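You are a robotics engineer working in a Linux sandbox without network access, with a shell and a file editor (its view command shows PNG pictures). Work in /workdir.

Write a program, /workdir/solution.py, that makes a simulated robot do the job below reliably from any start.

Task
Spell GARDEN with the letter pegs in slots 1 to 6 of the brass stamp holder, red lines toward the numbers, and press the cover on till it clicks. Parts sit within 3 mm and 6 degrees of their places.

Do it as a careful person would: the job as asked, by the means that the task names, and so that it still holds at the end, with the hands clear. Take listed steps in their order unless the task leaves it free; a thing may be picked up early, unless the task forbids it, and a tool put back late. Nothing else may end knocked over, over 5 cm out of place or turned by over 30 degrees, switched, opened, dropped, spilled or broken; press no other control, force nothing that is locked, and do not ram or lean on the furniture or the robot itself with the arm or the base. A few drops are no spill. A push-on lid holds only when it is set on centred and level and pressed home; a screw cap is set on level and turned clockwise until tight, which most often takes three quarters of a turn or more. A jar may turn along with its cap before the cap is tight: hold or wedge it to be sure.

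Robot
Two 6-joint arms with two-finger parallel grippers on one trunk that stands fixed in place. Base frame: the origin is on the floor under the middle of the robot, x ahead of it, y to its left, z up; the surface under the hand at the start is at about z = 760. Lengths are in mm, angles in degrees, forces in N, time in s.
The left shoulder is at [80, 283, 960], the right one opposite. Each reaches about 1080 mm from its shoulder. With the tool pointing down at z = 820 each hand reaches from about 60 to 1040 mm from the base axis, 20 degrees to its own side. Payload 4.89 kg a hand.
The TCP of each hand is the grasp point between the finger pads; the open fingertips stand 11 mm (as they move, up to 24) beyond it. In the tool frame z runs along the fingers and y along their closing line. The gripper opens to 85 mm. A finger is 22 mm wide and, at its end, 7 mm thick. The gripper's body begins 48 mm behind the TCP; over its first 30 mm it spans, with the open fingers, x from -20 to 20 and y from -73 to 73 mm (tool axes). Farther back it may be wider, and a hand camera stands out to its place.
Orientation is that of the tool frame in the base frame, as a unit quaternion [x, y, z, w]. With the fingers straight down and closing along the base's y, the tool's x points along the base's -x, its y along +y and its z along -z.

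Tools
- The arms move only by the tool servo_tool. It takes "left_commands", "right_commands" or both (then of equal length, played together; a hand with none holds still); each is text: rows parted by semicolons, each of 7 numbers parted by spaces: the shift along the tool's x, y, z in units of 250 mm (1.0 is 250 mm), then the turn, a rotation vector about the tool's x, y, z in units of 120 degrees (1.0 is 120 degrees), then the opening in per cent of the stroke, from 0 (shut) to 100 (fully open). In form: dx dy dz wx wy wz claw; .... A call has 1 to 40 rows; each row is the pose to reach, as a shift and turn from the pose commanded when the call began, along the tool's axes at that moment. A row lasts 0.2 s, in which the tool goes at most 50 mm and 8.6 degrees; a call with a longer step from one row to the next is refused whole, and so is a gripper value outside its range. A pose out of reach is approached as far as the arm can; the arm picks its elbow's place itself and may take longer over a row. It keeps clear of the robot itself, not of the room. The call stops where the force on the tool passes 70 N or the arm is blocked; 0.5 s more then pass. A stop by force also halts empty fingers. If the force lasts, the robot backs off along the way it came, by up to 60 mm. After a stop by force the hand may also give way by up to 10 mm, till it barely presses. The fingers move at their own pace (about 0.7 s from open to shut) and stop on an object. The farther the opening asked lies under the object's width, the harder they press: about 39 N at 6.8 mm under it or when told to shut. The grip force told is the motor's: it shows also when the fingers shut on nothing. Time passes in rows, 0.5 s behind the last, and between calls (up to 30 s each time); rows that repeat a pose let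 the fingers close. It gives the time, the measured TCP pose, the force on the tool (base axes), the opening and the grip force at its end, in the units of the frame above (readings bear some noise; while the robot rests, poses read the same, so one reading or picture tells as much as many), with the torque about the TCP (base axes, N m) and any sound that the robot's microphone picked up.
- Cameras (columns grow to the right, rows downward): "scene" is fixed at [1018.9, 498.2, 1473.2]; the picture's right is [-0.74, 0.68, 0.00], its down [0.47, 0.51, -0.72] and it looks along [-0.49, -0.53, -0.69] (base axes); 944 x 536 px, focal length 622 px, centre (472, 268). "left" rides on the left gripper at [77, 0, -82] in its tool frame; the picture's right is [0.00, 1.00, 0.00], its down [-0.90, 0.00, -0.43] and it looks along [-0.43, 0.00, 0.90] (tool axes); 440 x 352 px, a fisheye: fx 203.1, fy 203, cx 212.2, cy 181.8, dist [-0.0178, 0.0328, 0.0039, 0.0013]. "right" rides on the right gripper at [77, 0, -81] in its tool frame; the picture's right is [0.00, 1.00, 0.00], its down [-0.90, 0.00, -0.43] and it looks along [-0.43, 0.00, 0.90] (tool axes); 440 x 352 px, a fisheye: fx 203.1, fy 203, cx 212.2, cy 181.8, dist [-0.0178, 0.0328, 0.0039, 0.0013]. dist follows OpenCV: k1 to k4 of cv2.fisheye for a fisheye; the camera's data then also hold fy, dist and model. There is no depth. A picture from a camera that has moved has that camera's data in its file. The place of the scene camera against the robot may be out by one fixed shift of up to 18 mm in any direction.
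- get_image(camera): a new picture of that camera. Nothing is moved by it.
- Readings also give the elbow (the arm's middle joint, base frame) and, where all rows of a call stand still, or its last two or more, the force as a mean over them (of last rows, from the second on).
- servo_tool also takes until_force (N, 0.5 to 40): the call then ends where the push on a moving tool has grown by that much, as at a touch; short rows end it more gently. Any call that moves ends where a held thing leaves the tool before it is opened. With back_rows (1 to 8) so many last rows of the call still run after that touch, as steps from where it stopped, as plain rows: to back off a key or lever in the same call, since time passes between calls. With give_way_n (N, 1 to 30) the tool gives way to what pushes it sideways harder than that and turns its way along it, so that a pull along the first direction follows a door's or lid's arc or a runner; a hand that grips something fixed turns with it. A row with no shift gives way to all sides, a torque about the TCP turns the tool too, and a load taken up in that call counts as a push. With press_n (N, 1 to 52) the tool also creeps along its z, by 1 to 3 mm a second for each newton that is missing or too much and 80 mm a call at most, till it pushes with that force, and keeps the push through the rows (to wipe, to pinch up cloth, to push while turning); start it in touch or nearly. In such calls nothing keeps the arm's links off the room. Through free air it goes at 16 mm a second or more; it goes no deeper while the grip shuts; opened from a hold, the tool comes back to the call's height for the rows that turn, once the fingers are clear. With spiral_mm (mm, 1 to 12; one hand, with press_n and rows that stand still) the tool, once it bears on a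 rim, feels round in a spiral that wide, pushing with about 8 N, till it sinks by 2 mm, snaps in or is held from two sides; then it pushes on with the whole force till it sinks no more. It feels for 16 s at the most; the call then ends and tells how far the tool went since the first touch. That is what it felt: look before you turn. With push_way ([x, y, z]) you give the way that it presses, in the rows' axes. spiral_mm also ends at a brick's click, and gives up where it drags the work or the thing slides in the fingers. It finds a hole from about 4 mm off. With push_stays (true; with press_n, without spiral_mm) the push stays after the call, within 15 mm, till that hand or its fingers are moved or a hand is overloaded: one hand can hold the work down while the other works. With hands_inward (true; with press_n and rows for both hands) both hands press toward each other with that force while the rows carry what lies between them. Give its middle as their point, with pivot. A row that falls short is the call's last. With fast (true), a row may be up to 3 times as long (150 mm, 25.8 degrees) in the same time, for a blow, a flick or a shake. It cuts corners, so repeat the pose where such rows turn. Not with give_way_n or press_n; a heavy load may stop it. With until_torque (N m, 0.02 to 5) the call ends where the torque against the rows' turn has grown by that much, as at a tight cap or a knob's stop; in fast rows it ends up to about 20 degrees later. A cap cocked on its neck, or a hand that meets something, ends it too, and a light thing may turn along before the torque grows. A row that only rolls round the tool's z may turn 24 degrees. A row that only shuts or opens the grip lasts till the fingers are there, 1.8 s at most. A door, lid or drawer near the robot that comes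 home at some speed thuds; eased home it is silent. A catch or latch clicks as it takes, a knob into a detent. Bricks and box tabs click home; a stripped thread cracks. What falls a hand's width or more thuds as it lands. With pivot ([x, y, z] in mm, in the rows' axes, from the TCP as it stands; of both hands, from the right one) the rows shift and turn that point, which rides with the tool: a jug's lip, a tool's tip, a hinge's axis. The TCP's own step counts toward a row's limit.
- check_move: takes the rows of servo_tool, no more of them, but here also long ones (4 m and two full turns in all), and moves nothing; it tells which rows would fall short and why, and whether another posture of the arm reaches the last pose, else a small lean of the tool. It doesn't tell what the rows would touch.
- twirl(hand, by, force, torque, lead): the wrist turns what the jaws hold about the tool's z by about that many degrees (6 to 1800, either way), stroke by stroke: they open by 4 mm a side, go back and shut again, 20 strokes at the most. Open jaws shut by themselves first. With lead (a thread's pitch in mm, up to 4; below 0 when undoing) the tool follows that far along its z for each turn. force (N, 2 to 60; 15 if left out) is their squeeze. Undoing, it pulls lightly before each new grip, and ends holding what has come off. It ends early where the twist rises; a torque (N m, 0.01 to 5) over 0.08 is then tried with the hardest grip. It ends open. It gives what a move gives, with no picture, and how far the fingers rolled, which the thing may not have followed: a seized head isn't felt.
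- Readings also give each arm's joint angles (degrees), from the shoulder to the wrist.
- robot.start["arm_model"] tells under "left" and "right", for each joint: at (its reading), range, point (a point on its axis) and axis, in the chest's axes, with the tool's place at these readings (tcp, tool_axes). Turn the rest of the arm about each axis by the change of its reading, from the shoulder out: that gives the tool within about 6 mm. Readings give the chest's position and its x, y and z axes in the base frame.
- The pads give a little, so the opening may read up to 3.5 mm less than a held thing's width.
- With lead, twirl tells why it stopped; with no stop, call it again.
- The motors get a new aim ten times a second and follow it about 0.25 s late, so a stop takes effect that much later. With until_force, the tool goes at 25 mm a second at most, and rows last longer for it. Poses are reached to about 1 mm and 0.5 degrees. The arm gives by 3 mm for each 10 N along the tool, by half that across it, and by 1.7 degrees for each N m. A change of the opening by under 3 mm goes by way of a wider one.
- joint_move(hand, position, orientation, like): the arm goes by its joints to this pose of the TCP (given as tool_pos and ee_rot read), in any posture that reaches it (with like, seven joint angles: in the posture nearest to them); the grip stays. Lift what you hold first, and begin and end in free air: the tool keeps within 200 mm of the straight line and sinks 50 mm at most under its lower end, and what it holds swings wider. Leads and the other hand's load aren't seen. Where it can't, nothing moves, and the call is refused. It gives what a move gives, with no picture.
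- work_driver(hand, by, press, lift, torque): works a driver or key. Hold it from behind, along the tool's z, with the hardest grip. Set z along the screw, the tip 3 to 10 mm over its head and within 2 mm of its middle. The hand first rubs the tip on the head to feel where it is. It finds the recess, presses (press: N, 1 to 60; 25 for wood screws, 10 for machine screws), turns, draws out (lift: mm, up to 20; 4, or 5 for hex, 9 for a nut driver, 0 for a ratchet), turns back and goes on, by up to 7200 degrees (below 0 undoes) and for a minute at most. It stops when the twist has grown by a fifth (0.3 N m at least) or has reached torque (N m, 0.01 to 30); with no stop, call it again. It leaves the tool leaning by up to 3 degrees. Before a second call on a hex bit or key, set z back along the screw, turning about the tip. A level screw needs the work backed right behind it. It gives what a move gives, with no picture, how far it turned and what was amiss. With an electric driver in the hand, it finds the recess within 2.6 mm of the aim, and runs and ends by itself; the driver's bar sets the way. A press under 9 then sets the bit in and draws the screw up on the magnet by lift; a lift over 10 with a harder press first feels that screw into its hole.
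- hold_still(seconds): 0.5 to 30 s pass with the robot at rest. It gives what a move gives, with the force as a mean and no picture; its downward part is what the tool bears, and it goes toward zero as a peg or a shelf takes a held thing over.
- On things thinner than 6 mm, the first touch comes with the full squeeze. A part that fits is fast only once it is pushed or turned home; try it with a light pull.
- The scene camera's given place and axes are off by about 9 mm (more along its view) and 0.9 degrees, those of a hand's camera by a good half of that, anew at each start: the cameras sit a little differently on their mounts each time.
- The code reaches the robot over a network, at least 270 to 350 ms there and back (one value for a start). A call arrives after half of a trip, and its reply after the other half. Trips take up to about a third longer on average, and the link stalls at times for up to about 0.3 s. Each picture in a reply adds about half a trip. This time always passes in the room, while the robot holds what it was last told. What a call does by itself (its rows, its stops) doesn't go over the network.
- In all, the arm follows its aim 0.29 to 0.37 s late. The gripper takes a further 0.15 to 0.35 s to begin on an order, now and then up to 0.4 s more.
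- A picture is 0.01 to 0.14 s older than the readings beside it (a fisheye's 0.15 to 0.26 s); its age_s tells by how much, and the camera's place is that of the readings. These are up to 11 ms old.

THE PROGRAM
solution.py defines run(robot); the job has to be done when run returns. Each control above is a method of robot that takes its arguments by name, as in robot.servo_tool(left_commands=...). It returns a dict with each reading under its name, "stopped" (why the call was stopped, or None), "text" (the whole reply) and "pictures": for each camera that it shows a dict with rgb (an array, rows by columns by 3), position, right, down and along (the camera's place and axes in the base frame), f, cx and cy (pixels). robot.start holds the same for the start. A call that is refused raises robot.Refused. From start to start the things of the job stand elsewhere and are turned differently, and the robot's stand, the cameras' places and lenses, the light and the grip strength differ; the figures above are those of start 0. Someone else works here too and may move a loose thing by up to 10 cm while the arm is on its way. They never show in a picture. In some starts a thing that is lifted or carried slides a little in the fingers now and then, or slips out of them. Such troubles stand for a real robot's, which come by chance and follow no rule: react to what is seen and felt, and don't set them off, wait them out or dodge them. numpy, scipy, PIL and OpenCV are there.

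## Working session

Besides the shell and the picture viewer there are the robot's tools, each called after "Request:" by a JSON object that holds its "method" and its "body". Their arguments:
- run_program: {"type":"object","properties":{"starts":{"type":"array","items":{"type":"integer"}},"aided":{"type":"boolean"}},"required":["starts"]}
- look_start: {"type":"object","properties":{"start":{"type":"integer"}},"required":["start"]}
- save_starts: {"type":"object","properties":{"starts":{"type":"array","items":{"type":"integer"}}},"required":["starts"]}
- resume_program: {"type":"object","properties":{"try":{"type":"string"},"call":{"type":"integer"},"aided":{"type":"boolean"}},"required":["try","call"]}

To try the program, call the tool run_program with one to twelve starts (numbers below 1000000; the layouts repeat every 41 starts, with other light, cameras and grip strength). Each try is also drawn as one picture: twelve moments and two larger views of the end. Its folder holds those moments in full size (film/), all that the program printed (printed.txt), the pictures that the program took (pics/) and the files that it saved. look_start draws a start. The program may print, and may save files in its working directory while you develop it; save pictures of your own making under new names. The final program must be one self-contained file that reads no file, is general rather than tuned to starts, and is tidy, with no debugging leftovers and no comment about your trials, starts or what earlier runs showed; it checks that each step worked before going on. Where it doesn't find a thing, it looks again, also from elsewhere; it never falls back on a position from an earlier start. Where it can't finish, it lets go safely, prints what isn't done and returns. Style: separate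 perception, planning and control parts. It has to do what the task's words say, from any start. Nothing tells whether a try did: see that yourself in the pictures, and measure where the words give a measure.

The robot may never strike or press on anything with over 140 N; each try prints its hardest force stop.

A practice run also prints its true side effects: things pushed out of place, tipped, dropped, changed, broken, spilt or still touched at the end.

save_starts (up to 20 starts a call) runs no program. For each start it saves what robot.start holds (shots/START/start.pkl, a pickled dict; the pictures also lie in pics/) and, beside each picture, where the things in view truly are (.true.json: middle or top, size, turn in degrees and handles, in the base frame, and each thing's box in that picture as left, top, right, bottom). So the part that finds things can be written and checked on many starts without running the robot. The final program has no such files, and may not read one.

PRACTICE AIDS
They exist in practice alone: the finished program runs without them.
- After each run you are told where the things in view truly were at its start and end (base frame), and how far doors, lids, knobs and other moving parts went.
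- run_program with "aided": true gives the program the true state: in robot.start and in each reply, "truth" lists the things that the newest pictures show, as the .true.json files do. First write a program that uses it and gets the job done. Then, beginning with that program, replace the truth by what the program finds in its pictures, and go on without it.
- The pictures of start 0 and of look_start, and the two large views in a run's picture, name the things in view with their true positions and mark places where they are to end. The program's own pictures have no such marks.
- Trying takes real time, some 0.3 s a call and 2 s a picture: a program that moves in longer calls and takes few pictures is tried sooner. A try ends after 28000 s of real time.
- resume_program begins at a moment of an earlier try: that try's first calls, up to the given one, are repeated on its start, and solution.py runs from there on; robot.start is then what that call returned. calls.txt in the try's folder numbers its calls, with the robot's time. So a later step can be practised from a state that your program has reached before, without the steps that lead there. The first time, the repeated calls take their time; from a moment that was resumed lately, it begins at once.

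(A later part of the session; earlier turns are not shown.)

View /workdir/tmp/a.png

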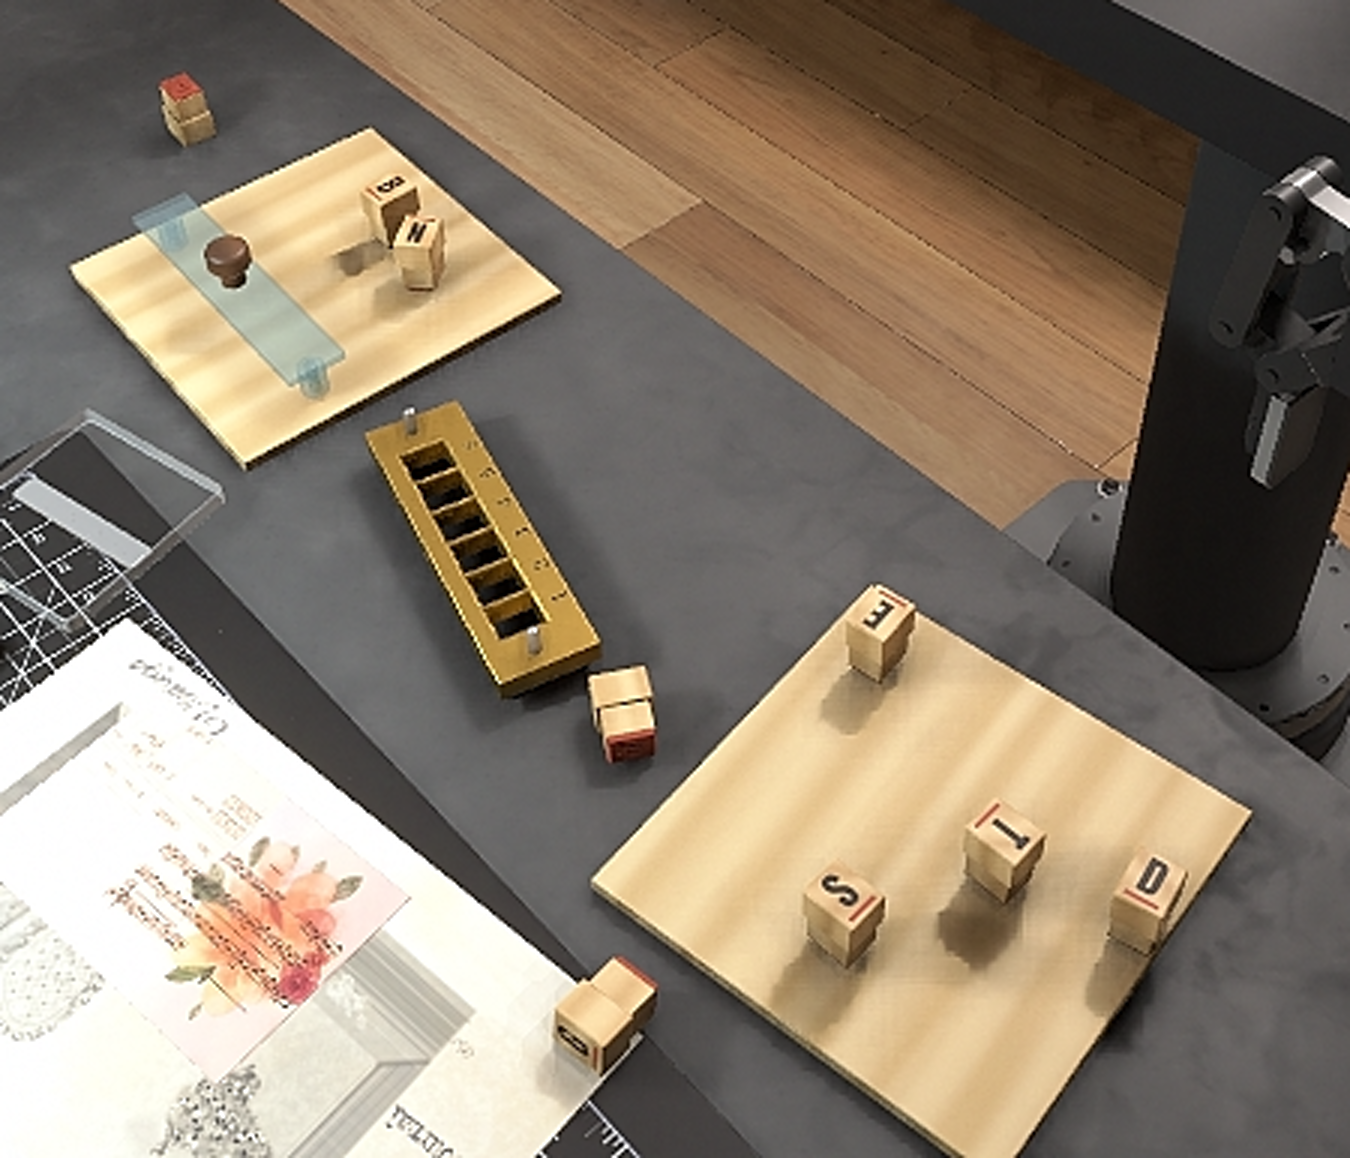

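Request:
{"method": "look_start", "body": {"start": 10}}

```text
time: 0.0
left_tool_pos: [597.8, 326.3, 1074.1]
left_ee_rot: [0.0, 1.0, 0.0, 0.0]
left_contact_force: [0.1, -0.6, -0.3]
left_moment: [-0.01, -0.02, 0.0]
left_grip_width: 85.1
left_finger_force: 0.1
left_joint angles: [-4.3, 5.8, 0.0, 94.0, 99.8, 90.0, -4.3]
left_elbow: [101.7, 415.7, 1384.4]
right_tool_pos: [564.9, -187.6, 1101.6]
right_ee_rot: [0.0, 1.0, 0.0, 0.0]
right_contact_force: [0.6, -0.3, -0.4]
right_moment: [-0.02, 0.04, 0.0]
right_grip_width: 85.0
right_finger_force: 0.1
right_joint angles: [10.8, 6.6, 0.0, 89.0, 95.7, 90.0, 10.8]
right_elbow: [109.1, -403.2, 1381.3]
chest position: [0.1, 0.2, 960.1]
chest axes: [[1.0, -0.0002, 0.0], [0.0002, 1.0, 0.0], [0.0, 0.0, 1.0]]
pictures: runs/004_start10/pics/000_scene.png, runs/004_start10/pics/000_right.png, runs/004_start10/pics/000_left.png
```

View /workdir/runs/004_start10/pics/000_scene.png

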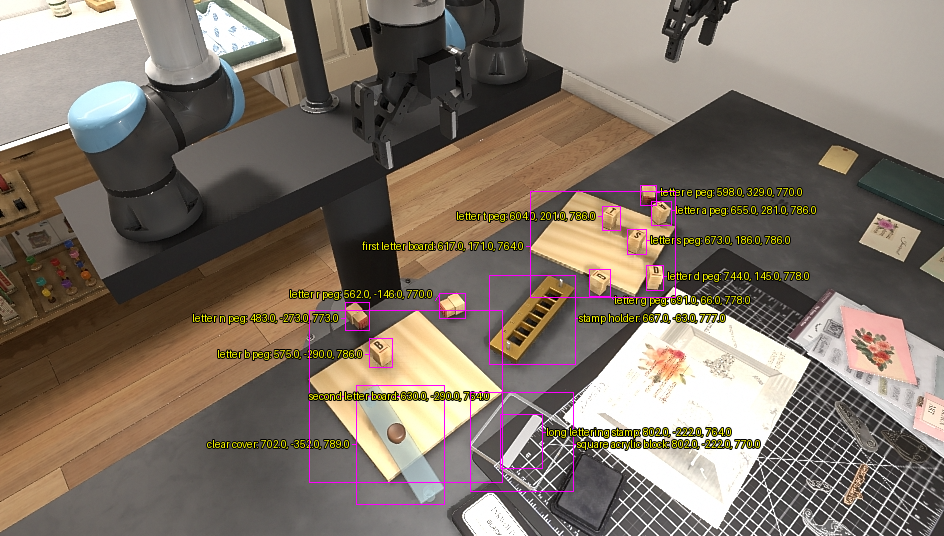

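```bash
cd /workdir; cat > truth.py <<'E'
import json
def start_truth(s):
    T={}
    for c in ['scene','left','right']:
        for t in json.load(open(f'shots/{s}/pics/000_{c}.true.json'))['things']: T.setdefault(t['name'],t)
    return T
E
python3 -c "
from truth import *
import numpy as np, collections
cnt=collections.Counter(); names=collections.Counter()
for s in range(44):
    T=start_truth(s)
    for n in T: names[n]+=1
    h=T['stamp holder'];c=T.get('clear cover')
    line=f'{s:2d} H{[int(x) for x in h[\"centre\"]]} y{int(h[\"yaw\"])} t{h[\"tilt\"]} C{[int(x) for x in c[\"centre\"]]} y{int(c[\"yaw\"])} t{c[\"tilt\"]} | '
    for L in 'gardenstb':
        t=T.get(f'letter {L} peg')
        if t is None: line+=L+':? '; continue
        if t['tilt']>0: line+=f'{L}:{t[\"tilt\"]}/{int(t[\"foot_top_z\"][0])}-{int(t[\"foot_top_z\"][1])} '
        if L in 'garden': cnt[t['tilt']]+=1
    print(line)
print(cnt,names)
P=np.array([t['centre'] for s in range(44) for n,t in start_truth(s).items() if 'peg' in n]); print(P.min(0),P.max(0))
"
```

```text
 0 H[720, -21, 777] y-105 t0 C[713, -245, 793] y-93 t0 | g:81/760-786 a:90/760-781 r:180/760-797 
 1 H[626, 8, 777] y173 t0 C[597, -353, 789] y156 t3 | 
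 2 H[657, 85, 777] y-73 t0 C[694, -251, 789] y-32 t3 | e:90/760-786 
 3 H[629, 54, 777] y-80 t0 C[629, -75, 793] y0 t0 | r:90/760-781 n:90/760-781 
 4 H[622, -52, 777] y-32 t0 C[663, -282, 793] y-70 t0 | n:90/760-786 
 5 H[626, 80, 777] y-168 t0 C[643, -272, 789] y94 t3 | d:90/760-786 
 6 H[677, -46, 777] y146 t0 C[755, -337, 789] y-41 t3 | g:84/758-784 r:90/760-781 
 7 H[683, -79, 777] y52 t0 C[720, -299, 793] y-89 t0 | 
 8 H[631, 106, 777] y36 t0 C[698, -144, 789] y9 t3 | d:82/757-788 n:90/760-781 
 9 H[632, 140, 777] y13 t0 C[657, -148, 789] y116 t3 | 
10 H[667, -63, 777] y-77 t0 C[702, -352, 789] y-7 t3 | r:90/760-781 e:90/760-781 n:82/757-788 
11 H[647, 30, 777] y-49 t0 C[653, -304, 789] y82 t3 | 
12 H[638, 167, 777] y25 t0 C[653, -188, 789] y103 t3 | g:90/760-786 
13 H[624, 72, 777] y-28 t0 C[651, -237, 789] y111 t3 | a:90/760-781 e:90/760-781 
14 H[636, -61, 777] y-145 t0 C[650, -381, 789] y66 t3 | g:90/760-781 e:83/758-786 
15 H[625, 8, 777] y-165 t0 C[652, -304, 789] y-61 t3 | r:90/760-781 n:90/760-781 
16 H[654, 22, 777] y166 t0 C[519, -188, 789] y-90 t3 | d:90/760-781 n:90/760-786 
17 H[703, 94, 777] y132 t0 C[699, -164, 793] y-90 t0 | r:82/757-788 
18 H[681, 131, 777] y156 t0 C[716, -203, 789] y-107 t3 | r:82/757-788 
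19 H[650, -58, 777] y-21 t0 C[745, -359, 789] y155 t3 | g:90/760-781 
20 H[700, -75, 777] y-89 t0 C[654, -328, 793] y-81 t0 | g:90/760-781 e:90/760-786 
21 H[632, 7, 777] y-179 t0 C[650, -142, 789] y99 t3 | g:90/760-781 a:90/760-786 r:82/757-788 
22 H[675, -81, 777] y137 t0 C[730, -309, 793] y-85 t0 | a:90/762-783 d:82/757-788 n:90/760-781 
23 H[655, -46, 777] y-62 t0 C[698, -387, 789] y-10 t3 | n:90/760-786 
24 H[629, -36, 777] y127 t0 C[664, -401, 785] y3 t0 | a:90/760-786 
25 H[623, 129, 777] y-153 t0 C[680, -248, 789] y127 t3 | r:90/760-781 d:90/760-781 e:90/760-781 
26 H[643, -87, 777] y169 t0 C[652, -296, 793] y-87 t0 | 
27 H[625, -13, 777] y-146 t0 C[675, -240, 793] y-90 t0 | r:90/760-781 n:90/760-786 
28 H[701, -42, 777] y-143 t0 C[722, -307, 793] y-92 t0 | e:90/760-781 
29 H[668, 4, 777] y-78 t0 C[698, -319, 789] y153 t3 | 
30 H[706, 104, 777] y-163 t0 C[698, -181, 793] y-91 t0 | a:90/760-786 d:90/760-786 
31 H[698, 103, 777] y173 t0 C[614, -39, 789] y163 t3 | a:90/760-781 
32 H[694, 20, 777] y-63 t0 C[710, -263, 789] y-93 t3 | g:90/760-786 
33 H[652, 79, 777] y-33 t0 C[570, -195, 789] y174 t3 | r:90/760-781 e:84/758-784 
34 H[675, 147, 777] y-83 t0 C[568, -203, 789] y123 t3 | 
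35 H[625, 6, 777] y-172 t0 C[682, -146, 789] y104 t3 | 
36 H[630, 35, 777] y-100 t0 C[521, -84, 785] y86 t0 | n:50/758-798 
37 H[692, 81, 777] y44 t0 C[685, -169, 793] y93 t0 | n:90/760-781 
38 H[698, 66, 777] y154 t0 C[589, -303, 789] y87 t3 | a:90/760-781 n:82/757-788 
39 H[690, 56, 777] y-105 t0 C[712, -197, 793] y-96 t0 | r:90/760-781 n:82/757-788 
40 H[657, -6, 777] y-58 t0 C[630, -264, 793] y88 t0 | r:90/760-781 e:90/760-781 n:90/760-781 
41 H[720, -21, 777] y-105 t0 C[713, -245, 793] y-93 t0 | g:81/760-786 a:90/760-781 r:180/760-797 
42 H[626, 8, 777] y173 t0 C[597, -353, 789] y156 t3 | 
43 H[657, 85, 777] y-73 t0 C[694, -251, 789] y-32 t3 | e:90/760-786 
Counter({0: 202, 90: 46, 82: 8, 81: 2, 180: 2, 84: 2, 83: 1, 50: 1}) Counter({'stamp holder': 44, 'letter g peg': 44, 'letter a peg': 44, 'letter r peg': 44, 'letter d peg': 44, 'letter e peg': 44, 'letter n peg': 44, 'clear cover': 44, 'letter t peg': 44, 'letter s peg': 44, 'first letter board': 44, 'letter b peg': 44, 'second letter board': 44, 'square acrylic block': 41, 'long lettering stamp': 41, 'ink pad lid': 22, 'pink ledger card': 2})
[ 477. -420.  770.] [829. 518. 786.]
```

```bash
cd /workdir; python3 -c "
import cv2,numpy as np,json
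for k in range(2):
    ims=[cv2.resize(cv2.imread(f'shots/{s}/pics/000_scene.png'),(472,268),interpolation=cv2.INTER_AREA) for s in range(1+k*20,21+k*20)]
    for i,im in enumerate(ims): cv2.putText(im,str(1+k*20+i),(5,20),0,0.7,(0,255,0),2)
    cv2.imwrite(f'tmp/m{k}.png',np.vstack([np.hstack(ims[i*4:i*4+4]) for i in range(5)]))
for s in range(0,44,3):
    print(s,open(f'shots/{s}/pics/000_scene.json').read())
    j=json.load(open(f'shots/{s}/pics/000_left.json')); print('    ',j['f'],j['cx'],j['cy'],j['dist'],j['position'],j['along'])
"
```

```text
0 {"position": [1018.9, 498.2, 1473.2], "right": [-0.7354, 0.6776, 0.0], "down": [0.4692, 0.5092, -0.7215], "along": [-0.4889, -0.5306, -0.6924], "f": 622.4, "cx": 472.0, "cy": 268.0, "age_s": 0.029}
     203.1 212.2 181.8 [-0.0178, 0.0328, 0.0039, 0.0013] [562.9, 368.3, 1129.9] [0.4301, -0.0003, -0.9028]
3 {"position": [1084.8, -55.9, 1566.9], "right": [0.1165, 0.9932, 0.0], "down": [0.7858, -0.0922, -0.6115], "along": [-0.6073, 0.0713, -0.7912], "f": 700.1, "cx": 472.0, "cy": 268.0, "age_s": 0.02}
     203.1 212.2 181.8 [-0.0178, 0.0328, 0.0039, 0.0013] [534.3, 289.1, 1109.1] [0.431, -0.0017, -0.9024]
6 {"position": [870.8, 664.7, 1414.6], "right": [-0.8948, 0.4465, 0.0], "down": [0.2902, 0.5817, -0.7599], "along": [-0.3393, -0.6799, -0.6501], "f": 623.8, "cx": 472.0, "cy": 268.0, "age_s": 0.057}
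     203.1 212.2 181.8 [-0.0178, 0.0328, 0.0039, 0.0013] [464.2, 302.0, 1100.6] [0.4315, 0.0002, -0.9021]
9 {"position": [1106.3, -19.3, 1536.4], "right": [0.3015, 0.9535, 0.0], "down": [0.7136, -0.2257, -0.6632], "along": [-0.6323, 0.2, -0.7485], "f": 685.4, "cx": 472.0, "cy": 268.0, "age_s": 0.087}
     203.1 212.2 181.8 [-0.0178, 0.0328, 0.0039, 0.0013] [561.6, 467.6, 1151.9] [0.4304, 0.0001, -0.9026]
12 {"position": [1078.7, 92.1, 1622.5], "right": [0.0248, 0.9997, 0.0], "down": [0.7891, -0.0196, -0.614], "along": [-0.6138, 0.0152, -0.7893], "f": 736.3, "cx": 472.0, "cy": 268.0, "age_s": 0.048}
     203.1 212.2 181.8 [-0.0178, 0.0328, 0.0039, 0.0013] [451.8, 450.5, 1108.5] [0.4298, -0.002, -0.903]
15 {"position": [1229.0, -244.1, 1378.8], "right": [0.3234, 0.9463, 0.0], "down": [0.5437, -0.1858, -0.8185], "along": [-0.7745, 0.2647, -0.5746], "f": 736.3, "cx": 472.0, "cy": 268.0, "age_s": 0.104}
     203.1 212.2 181.8 [-0.0178, 0.0328, 0.0039, 0.0013] [473.0, 391.2, 1172.8] [0.4317, -0.0002, -0.902]
18 {"position": [1154.2, -389.4, 1342.8], "right": [0.6847, 0.7288, 0.0], "down": [0.4216, -0.396, -0.8157], "along": [-0.5945, 0.5585, -0.5784], "f": 601.4, "cx": 472.0, "cy": 268.0, "age_s": 0.045}
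     203.1 212.2 181.8 [-0.0178, 0.0328, 0.0039, 0.0013] [434.5, 372.4, 1156.0] [0.4303, -0.0022, -0.9027]
21 {"position": [1115.9, 484.5, 1392.1], "right": [-0.6007, 0.7995, 0.0], "down": [0.4994, 0.3753, -0.7809], "along": [-0.6243, -0.4691, -0.6247], "f": 612.5, "cx": 472.0, "cy": 268.0, "age_s": 0.083}
     203.1 212.2 181.8 [-0.0178, 0.0328, 0.0039, 0.0013] [467.4, 363.4, 1164.8] [0.4297, 0.0, -0.9029]
24 {"position": [1146.0, -352.0, 1503.7], "right": [0.4642, 0.8857, 0.0], "down": [0.6291, -0.3297, -0.7039], "along": [-0.6235, 0.3267, -0.7103], "f": 606.4, "cx": 472.0, "cy": 268.0, "age_s": 0.089}
     203.1 212.2 181.8 [-0.0178, 0.0328, 0.0039, 0.0013] [525.0, 326.4, 1170.3] [0.4306, -0.0015, -0.9026]
27 {"position": [989.6, -33.5, 1624.8], "right": [0.0949, 0.9955, 0.0], "down": [0.8264, -0.0788, -0.5575], "along": [-0.555, 0.0529, -0.8302], "f": 736.3, "cx": 472.0, "cy": 268.0, "age_s": 0.092}
     203.1 212.2 181.8 [-0.0178, 0.0328, 0.0039, 0.0013] [480.2, 338.8, 1165.4] [0.4305, 0.0006, -0.9026]
30 {"position": [1180.9, 16.1, 1538.2], "right": [0.1068, 0.9943, 0.0], "down": [0.7221, -0.0776, -0.6874], "along": [-0.6835, 0.0734, -0.7263], "f": 736.3, "cx": 472.0, "cy": 268.0, "age_s": 0.056}
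     203.1 212.2 181.8 [-0.0178, 0.0328, 0.0039, 0.0013] [491.1, 425.2, 1149.1] [0.4287, -0.0013, -0.9034]
33 {"position": [1227.3, -143.7, 1375.0], "right": [0.2967, 0.955, 0.0], "down": [0.5375, -0.167, -0.8265], "along": [-0.7893, 0.2452, -0.5629], "f": 736.3, "cx": 472.0, "cy": 268.0, "age_s": 0.116}
     203.1 212.2 181.8 [-0.0178, 0.0328, 0.0039, 0.0013] [426.3, 324.4, 1091.6] [0.4307, 0.0006, -0.9025]
36 {"position": [1094.0, 763.7, 1763.4], "right": [-0.7635, 0.6458, 0.0], "down": [0.4701, 0.5557, -0.6858], "along": [-0.4429, -0.5236, -0.7278], "f": 736.3, "cx": 472.0, "cy": 268.0, "age_s": 0.073}
     203.1 212.2 181.8 [-0.0178, 0.0328, 0.0039, 0.0013] [530.1, 484.3, 1143.0] [0.4308, 0.0008, -0.9025]
39 {"position": [947.6, 609.7, 1397.9], "right": [-0.8385, 0.545, 0.0], "down": [0.3432, 0.5281, -0.7767], "along": [-0.4233, -0.6512, -0.6299], "f": 620.6, "cx": 472.0, "cy": 268.0, "age_s": 0.032}
     203.1 212.2 181.8 [-0.0178, 0.0328, 0.0039, 0.0013] [479.7, 275.3, 1189.4] [0.4315, -0.0016, -0.9021]
42 {"position": [1051.9, 269.9, 1516.5], "right": [-0.5191, 0.8547, 0.0], "down": [0.6493, 0.3943, -0.6504], "along": [-0.5559, -0.3376, -0.7596], "f": 691.2, "cx": 472.0, "cy": 268.0, "age_s": 0.05}
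     203.1 212.2 181.8 [-0.0178, 0.0328, 0.0039, 0.0013] [461.1, 262.9, 1131.3] [0.4302, -0.0006, -0.9027]
```

View /workdir/tmp/m0.png

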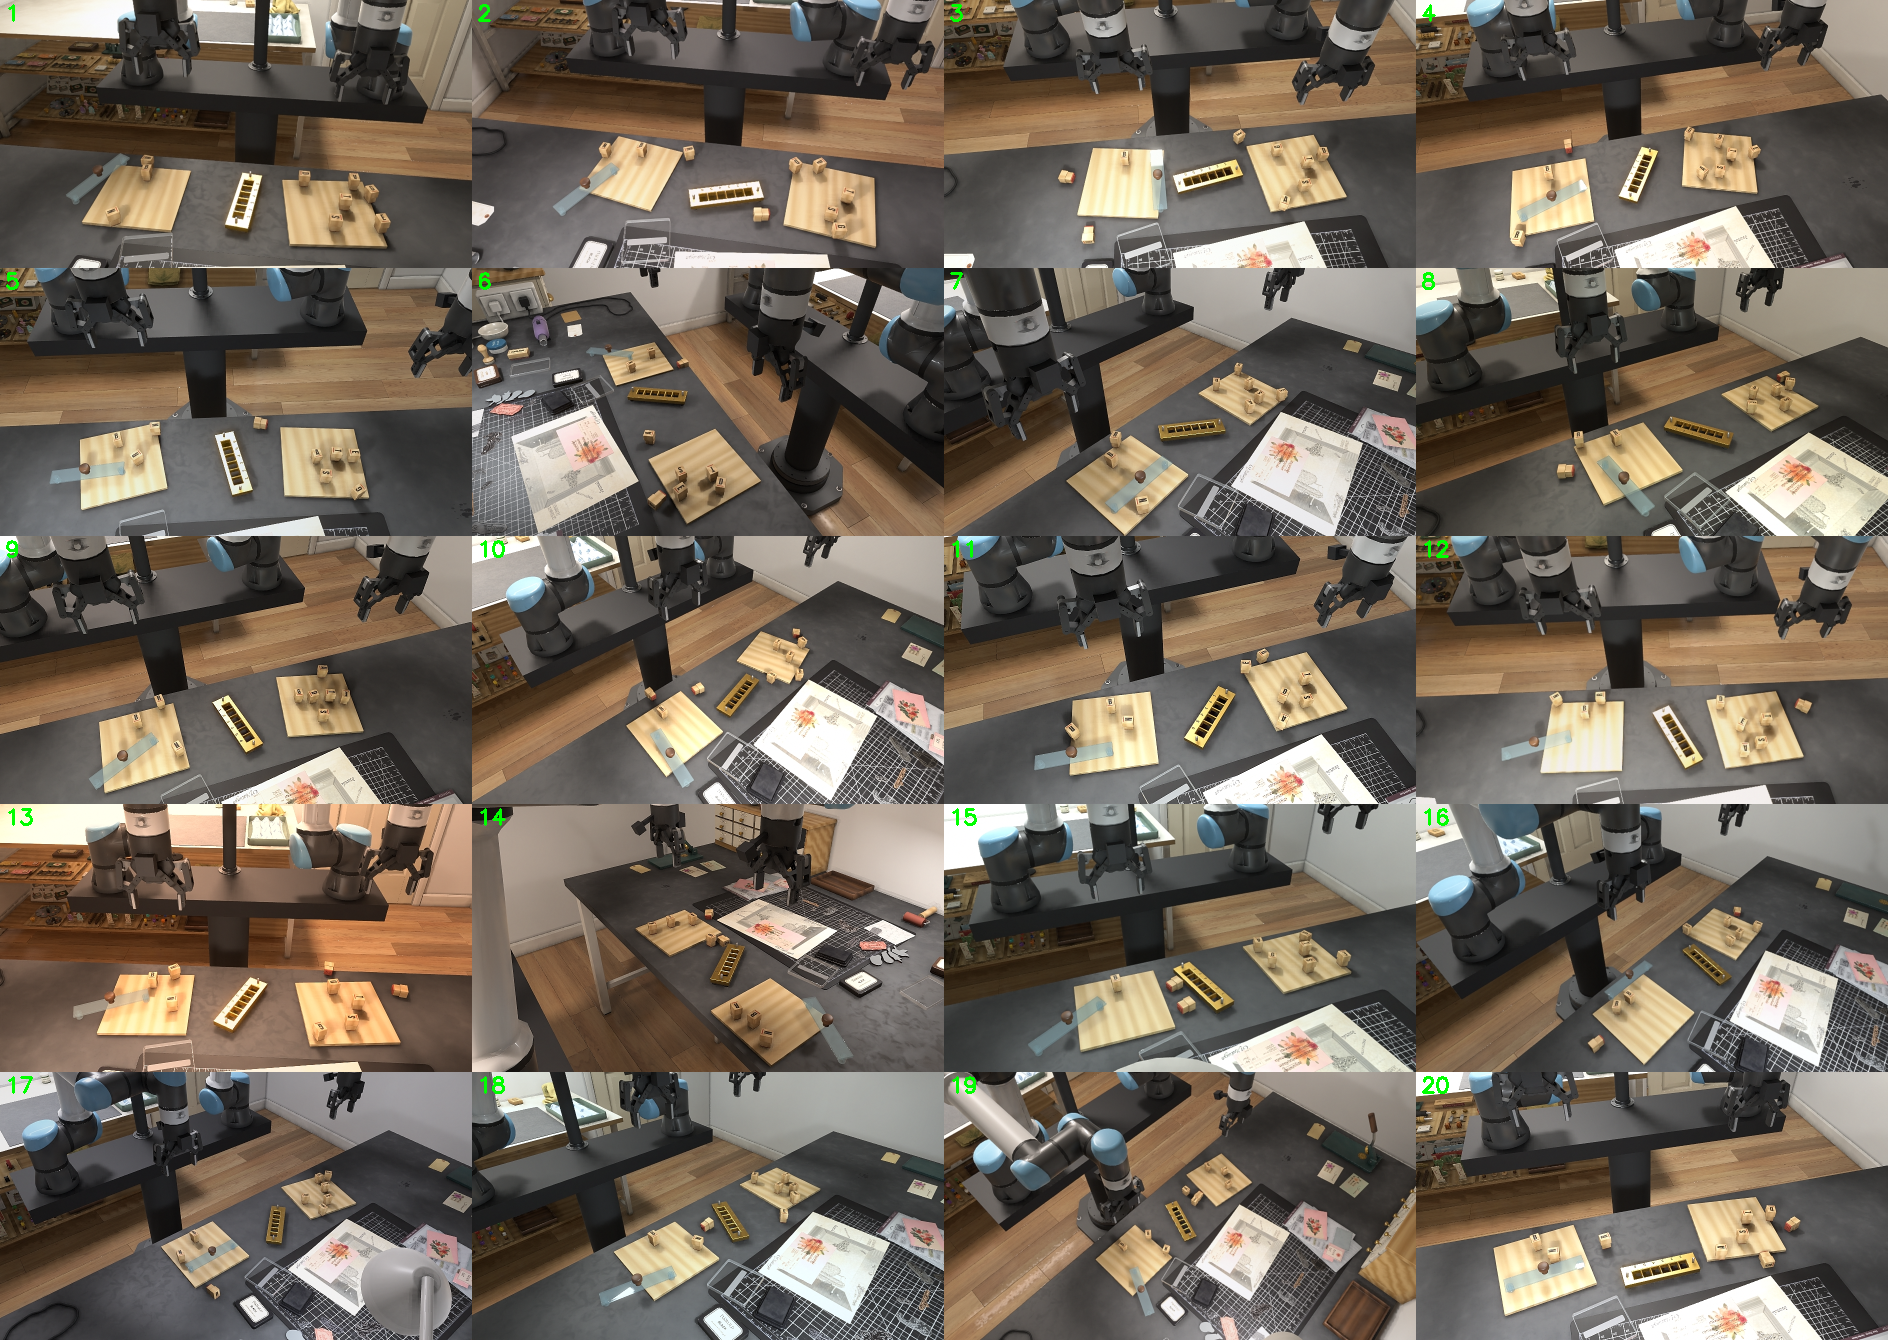

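```bash
cd /workdir; cat > explib.py <<'E'
import numpy as np, pickle, time, os
from scipy.spatial.transform import Rotation as Rot, Slerp
DOWN=np.array([[-1,0,0],[0,1,0],[0,0,-1.]])
def rz(a): return Rot.from_euler('z',a,degrees=True).as_matrix()
def ry(a): return Rot.from_euler('y',a,degrees=True).as_matrix()
def rx(a): return Rot.from_euler('x',a,degrees=True).as_matrix()
CAMP=np.array([77,0,-81.5]); 
class Arm:
    def __init__(s,robot,side):
        s.robot=robot; s.side=side; s.last=robot.start; s.open=100
        s.p,s.R=s.meas()
    def meas(s):
        return np.array(s.last[s.side+'_tool_pos'],float),Rot.from_quat(s.last[s.side+'_ee_rot']).as_matrix()
    def go(s,p=None,R=None,open=None,step=45,astep=8,hold=0,**kw):
        p=s.p if p is None else np.array(p,float); R=s.R if R is None else R
        if open is not None: s.open=open
        d=s.R.T@(p-s.p); w=Rot.from_matrix(s.R.T@R).as_rotvec(degrees=True)
        n=int(max(1,np.ceil(np.linalg.norm(d)/step),np.ceil(np.linalg.norm(w)/astep)))
        rows=[np.r_[d*k/n/250,w*k/n/120,s.open] for k in list(range(1,n+1))+[n]*hold]
        t=time.time()
        r=s.robot.servo_tool(**{s.side+'_commands':'; '.join(' '.join(f'{v:.6f}' for v in row) for row in rows)},**kw)
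        s.last=r; s.p,s.R=p,R
        pm,Rm=s.meas()
        print(s.side,'n',n,'t',r['time'],'err',np.round(pm-p,2),np.round(Rot.from_matrix(Rm@R.T).as_rotvec(degrees=True),2),'F',r[s.side+'_contact_force'],'w',r[s.side+'_grip_width'],r[s.side+'_finger_force'],'stop',r['stopped'],'pics',list(r.get('pictures',{})),'real %.1f'%(time.time()-t))
        if r['stopped']: s.p,s.R=pm,Rm; print(r['text'])
        return r
LOG=[]
def snap(robot,arm,tag=''):
    r=robot.get_image(camera=arm.side)
    LOG.append(dict(tag=tag,side=arm.side,pic=r['pictures'][arm.side],pose=arm.meas(),truth=r.get('truth'),width=arm.last[arm.side+'_grip_width']))
    pickle.dump(LOG,open('log.pkl','wb'))
    return r
def look(arm,target,dist,yaw=0,pitch=0):
    R=rz(yaw)@ry(pitch)@DOWN
    al=R@np.array([-0.43,0,0.903])
    cam=np.array(target)-al*dist
    return arm.go(cam-R@CAMP,R,hold=2)
E
cat explib.py > solution.py; cat >> solution.py <<'E'
def run(robot):
    print([a for a in dir(robot) if not a.startswith('_')], os.getcwd())
    print(type(robot.start['truth']), str(robot.start['truth'])[:600])
    T={t['name']:t for t in robot.start['truth']}
    R=Arm(robot,'right'); L=Arm(robot,'left')
    h=np.array(T['stamp holder']['centre'])+[0,0,15]
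    r=look(R,h,300); print(r['text']); print(r.keys())
    r=snap(robot,R,'h300'); print(r['text']); print(r.keys())
    look(R,h,200); snap(robot,R,'h200')
    look(R,h,160,-15,15); snap(robot,R,'h160')
    look(R,h,150,-15,-10); snap(robot,R,'h150')
    look(R,h,130,-15,-30); snap(robot,R,'h130')
    c=np.array(T['clear cover']['centre'])
    look(R,c,200); snap(robot,R,'c200')
    look(R,c,160,0,-20); snap(robot,R,'c160')
    c=np.array(T['letter n peg']['centre'])
    look(R,c,170); snap(robot,R,'n170')
    c=np.array(T['letter r peg']['centre'])
    look(R,c,200); snap(robot,R,'r200')
    look(R,c,150); snap(robot,R,'r150')
    c=np.array(T['letter t peg']['centre'])
    look(L,c,300); snap(robot,L,'t300')
    look(L,c,200); snap(robot,L,'t200')
    look(L,c,160); snap(robot,L,'t160')
    c=np.array(T['letter a peg']['centre'])
    look(L,c,170); snap(robot,L,'a170')
E
```

```text
(no output)
```

Request:
{"method": "run_program", "body": {"starts": [0], "aided": true}}

```text
start 0: the program ran to its end; ended at 39 s after 28 calls; force stops 0; side effects: none; picture: runs/005_start0/film.png
truly, at the start (base frame, mm): stamp holder middle [720.0, -21.0, 777.0], turned -105.0 degrees; letter g peg middle [828.0, 206.0, 773.0], turned -172.0 degrees; letter a peg middle [733.0, 104.0, 770.0], turned 60.0 degrees; letter r peg middle [641.0, -420.0, 778.0], turned 174.0 degrees; letter d peg middle [647.0, 323.0, 786.0], turned 104.0 degrees; letter e peg middle [628.0, 158.0, 786.0], turned -81.0 degrees; letter n peg middle [623.0, -198.0, 786.0], turned -52.0 degrees; clear cover middle [713.0, -245.0, 793.0], turned -93.0 degrees; letter t peg middle [671.0, 269.0, 786.0], turned 3.0 degrees; letter s peg middle [738.0, 245.0, 786.0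], turned -176.0 degrees; first letter board middle [681.0, 238.0, 764.0], turned -81.0 degrees; letter b peg middle [613.0, -240.0, 786.0], turned 90.0 degrees; second letter board middle [668.0, -243.0, 764.0], turned -93.0 degrees
truly, at the end (base frame, mm): stamp holder middle [720.0, -21.0, 777.0], turned -105.0 degrees; letter g peg middle [828.0, 206.0, 773.0], turned -172.0 degrees; letter a peg middle [733.0, 104.0, 770.0], turned 60.0 degrees; letter r peg middle [641.0, -420.0, 778.0], turned 174.0 degrees; letter d peg middle [647.0, 323.0, 786.0], turned 104.0 degrees; letter e peg middle [628.0, 158.0, 786.0], turned -81.0 degrees; letter n peg middle [623.0, -198.0, 786.0], turned -52.0 degrees; clear cover middle [713.0, -245.0, 793.0], turned -93.0 degrees; letter s peg middle [738.0, 245.0, 786.0], turned -176.0 degrees; first letter board middle [681.0, 238.0, 764.0], turned -81.0 degrees; letter t peg middle [671.0, 269.0, 786.0], turned 3.0 degrees; letter b peg middle [613.0, -240.0, 786.0], turned 90.0 degrees; second letter board middle [668.0, -243.0, 764.0], turned -93.0 degrees; pink ledger card middle [916.0, 33.0, 763.0], turned -82.0 degrees; scrap paper sheet middle [956.0, 72.0, 763.0], its own corners [[822.0, 219.0, 763.0], [865.0, -104.0, 763.0], [1089.0, -74.0, 763.0], [1046.0, 249.0, 763.0]], 100% lying open; white tag middle [840.0, -610.0, 760.0], turned -96.0 degrees
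669.2, -20.8, 981.4]
right_ee_rot: [0.0, 1.0, 0.001, 0.0]
right_contact_force: [-0.1, 0.1, -0.4]
right_mean force: [0.63, 0.45, -0.13]
right_moment: [0.01, -0.01, 0.0]
right_grip_width: 85.2
right_finger_force: 0.1
right_joint angles: [22.6, 33.4, 0.0, 70.0, 103.5, 90.0, 22.6]
right_elbow: [272.9, -324.0, 1316.0]
right joints allow a turn about the tool's z of: [150.0, -190.0]
chest position: [-0.1, -0.1, 960.0]
chest axes: [[1.0, 0.0, 0.0], [0.0, 1.0, 0.0], [0.0, 0.0, 1.0]]
dict_keys(['stopped', 'text', 'time', 'left_tool_pos', 'left_ee_rot', 'left_contact_force', 'left_mean force', 'left_moment', 'left_grip_width', 'left_finger_force', 'left_joint angles', 'left_elbow', 'right_tool_pos', 'right_ee_rot', 'right_contact_force', 'right_mean force', 'right_moment', 'right_grip_width', 'right_finger_force', 'right_joint angles', 'right_elbow', "right joints allow a turn about the tool's z of", 'chest position', 'chest axes', 'truth', 'pictures'])
taken
dict_keys(['stopped', 'text', 'taken', 'truth', 'pictures'])
right n 3 t 5.2 err [ 0.7 -1.2  0.2] [0.11 0.   0.  ] F [-0.6, -0.9, 0.5] w 85.2 0.0 stop None pics [] real 3.3
right n 3 t 7.9 err [-0.7   0.57 -0.21] [-0.03 -0.27  0.04] F [-0.1, 0.3, 0.1] w 85.2 0.0 stop None pics [] real 2.9
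right n 4 t 10.7 err [ 0.66 -0.24 -0.4 ] [ 0.01 -0.18  0.13] F [-0.1, 0.0, 0.0] w 85.2 0.1 stop None pics [] real 3.3
right n 3 t 13.4 err [ 0.68 -0.22 -0.53] [ 0.01 -0.15  0.26] F [0.2, -0.9, -0.1] w 85.2 0.0 stop None pics [] real 2.4
right n 6 t 16.7 err [0.1 0.3 0.9] [-0.11 -0.11 -0.11] F [-0.3, -0.3, -0.2] w 85.2 0.0 stop None pics [] real 4.4
right n 3 t 19.3 err [-0.27 -1.    0.21] [-0.09 -0.04 -0.13] F [0.6, -0.1, -0.1] w 85.2 0.0 stop None pics [] real 2.7
right n 3 t 22.0 err [-0.4  -1.    0.59] [-0.11  0.11 -0.11] F [0.0, 0.4, -0.5] w 85.2 0.0 stop None pics [] real 2.8
right n 5 t 25.0 err [ 1.9 -0.2  1.6] [-0.11  0.11 -0.11] F [-0.4, 0.8, -0.5] w 85.2 0.0 stop None pics [] real 4.1
right n 2 t 27.5 err [0.7  0.8  0.45] [-0.11  0.11 -0.11] F [-0.5, 0.4, 0.0] w 85.2 0.1 stop None pics [] real 2.7
left n 3 t 30.2 err [-0.3  0.3  1. ] [0. 0. 0.] F [-0.1, -0.3, 0.2] w 85.2 0.1 stop None pics [] real 3.0
left n 3 t 32.9 err [-1.3  1.9 -1.9] [0. 0. 0.] F [-1.4, -0.7, 0.8] w 85.2 0.0 stop None pics [] real 2.8
left n 1 t 35.4 err [-0.8   1.4  -0.38] [0. 0. 0.] F [-0.4, 0.3, 0.3] w 85.2 0.0 stop None pics [] real 2.6
left n 4 t 38.2 err [ 1.3  -0.2  -2.21] [0. 0. 0.] F [0.4, 0.3, 0.0] w 85.2 0.0 stop None pics [] real 3.1
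```

```bash
cd /workdir; ls runs/005_start0 runs/005_start0/pics; head -c 2500 runs/005_start0/printed.txt; cat runs/005_start0/calls.txt | head; cat > mont.py <<'E'
import cv2,numpy as np,pickle,sys
def montage(ims,cols,scale=1,labels=None):
    out=[]
    for i,im in enumerate(ims):
        im=cv2.resize(np.ascontiguousarray(im[...,::-1]),None,fx=scale,fy=scale,interpolation=cv2.INTER_CUBIC)
        if labels: cv2.putText(im,str(labels[i]),(5,20),0,0.6,(0,255,0),2)
        out.append(im)
    while len(out)%cols: out.append(np.zeros_like(out[0]))
    return np.vstack([np.hstack(out[i:i+cols]) for i in range(0,len(out),cols)])
E
python3 -c "
from mont import *
L=pickle.load(open('runs/005_start0/log.pkl','rb'))
cv2.imwrite('tmp/a.png',montage([l['pic']['rgb'] for l in L[:6]],3,1.5,[l['tag'] for l in L]))
cv2.imwrite('tmp/b.png',montage([l['pic']['rgb'] for l in L[6:]],3,1.5,[l['tag'] for l in L[6:]]))
"
```

```text
runs/005_start0:
calls.txt
film
film.png
log.pkl
pics
printed.txt
solution.py

runs/005_start0/pics:
000_left.json
000_left.png
000_right.json
000_right.png
000_scene.json
000_scene.png
002_right.json
002_right.png
005_right.json
005_right.png
007_right.json
007_right.png
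010_right.json
010_right.png
012_right.json
012_right.png
015_right.json
015_right.png
017_right.json
017_right.png
020_right.json
020_right.png
022_right.json
022_right.png
025_right.json
025_right.png
027_left.json
027_left.png
030_left.json
030_left.png
032_left.json
032_left.png
035_left.json
035_left.png
['Refused', 'start'] /workdir/runs/005_start0
<class 'list'> [{'name': 'stamp holder', 'centre': [720.0, -21.0, 777.0], 'size': [176.0, 50.0, 35.0], 'yaw': -105.0, 'tilt': 0, 'foot_top_z': [760.0, 795.0]}, {'name': 'letter g peg', 'centre': [828.0, 206.0, 773.0], 'size': [21.0, 26.0, 37.0], 'yaw': -172.0, 'tilt': 81, 'foot_top_z': [760.0, 786.0]}, {'name': 'letter a peg', 'centre': [733.0, 104.0, 770.0], 'size': [21.0, 26.0, 37.0], 'yaw': 60.0, 'tilt': 90, 'foot_top_z': [760.0, 781.0]}, {'name': 'letter r peg', 'centre': [641.0, -420.0, 778.0], 'size': [21.0, 26.0, 37.0], 'yaw': 174.0, 'tilt': 180, 'foot_top_z': [760.0, 797.0]}, {'name': 'letter d peg',
right n 6 t 2.5 err [ 1.2  0.2 -0. ] [0.11 0.   0.  ] F [-0.1, 0.1, -0.4] w 85.2 0.1 stop None pics [] real 3.2
time: 2.5
left_tool_pos: [639.2, 369.6, 1048.6]
left_ee_rot: [0.0, 1.0, 0.0, 0.0]
left_contact_force: [0.6, 0.1, -0.3]
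left_mean force: [-0.04, 0.06, 0.06]
left_moment: [-0.02, 0.01, -0.01]
left_grip_width: 85.2
left_finger_force: 0.1
left_joint angles: [-8.3, 11.3, 0.0, 91.4, 102.7, 90.0, -8.4]
left_elbow: [144.9, 425.5, 1378.0]
right_tool_pos: [669.2, -20.8, 981.4]
right_ee_rot: [0.0, 1.0, 0.001, 0.0]
right_contact_force: [-0.1, 0.1, -0.4]
right_mean force: [0.63, 0.45, -0.13]
right_moment: [0.01, -0.01, 0.0]
right_grip_width: 85.2
right_finger_force: 0.1
right_joint angles: [22.6, 33.4, 0.0, 70.0, 103.5, 90.0, 22.6]
right_elbow: [272.9, -324.0, 1316.0]
right joints allow a turn about the tool's z of: [150.0, -190.0]
chest position: [-0.1, -0.1, 960.0]
chest axes: [[1.0, 0.0, 0.0], [0.0, 1.0, 0.0], [0.0, 0.0, 1.0]]
dict_keys(['stopped', 'text', 'time', 'left_tool_pos', 'left_ee_rot', 'left_contact_force', 'left_mean force', 'left_moment', 'left_grip_width', 'left_finger_force', 'left_joint angles', 'left_elbow', 'right_tool_pos', 'right_ee_rot', 'right_contact_force', 'right_mean force', 'right_moment', 'right_grip_width', 'right_finger_force', 'right_joint angles', 'right_elbow', "right joints allow a turn about the tool's z of", 'chest position', 'chest axes', 'truth', 'pictures'])
taken
dict_keys(['stopped', 'text', 'taken', 'truth', 'pictures'])
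right n 3 t 5.2 err [ 0.7 -1.2  0.2] [0.11 0.   0.  ] F [-0.6, -0.9, 0.5] w 85.2 0.0 stop None pics [] real 3.3
right n 3 t 7.9 err [-0.7   0.57 -0.21] [-0.03 -0.27  0.04] F [-0.1, 0.3, 0.1] w 85.2 0.0 stop None pics [] real 2.9
right n 4 t 10.7 err [ 0.66 -0.24 -0.4 ] [ 0.01 -0.18  0.13] F [-0.1, 0.0, 0.0] w 85.2 0.1 stop None pics [] real 3.3
right1 2.5 s servo_tool
2 3.0 s get_image
3 5.2 s servo_tool
4 5.6 s get_image
5 7.9 s servo_tool
6 8.3 s get_image
7 10.7 s servo_tool
8 11.2 s get_image
9 13.4 s servo_tool
10 13.8 s get_image
```

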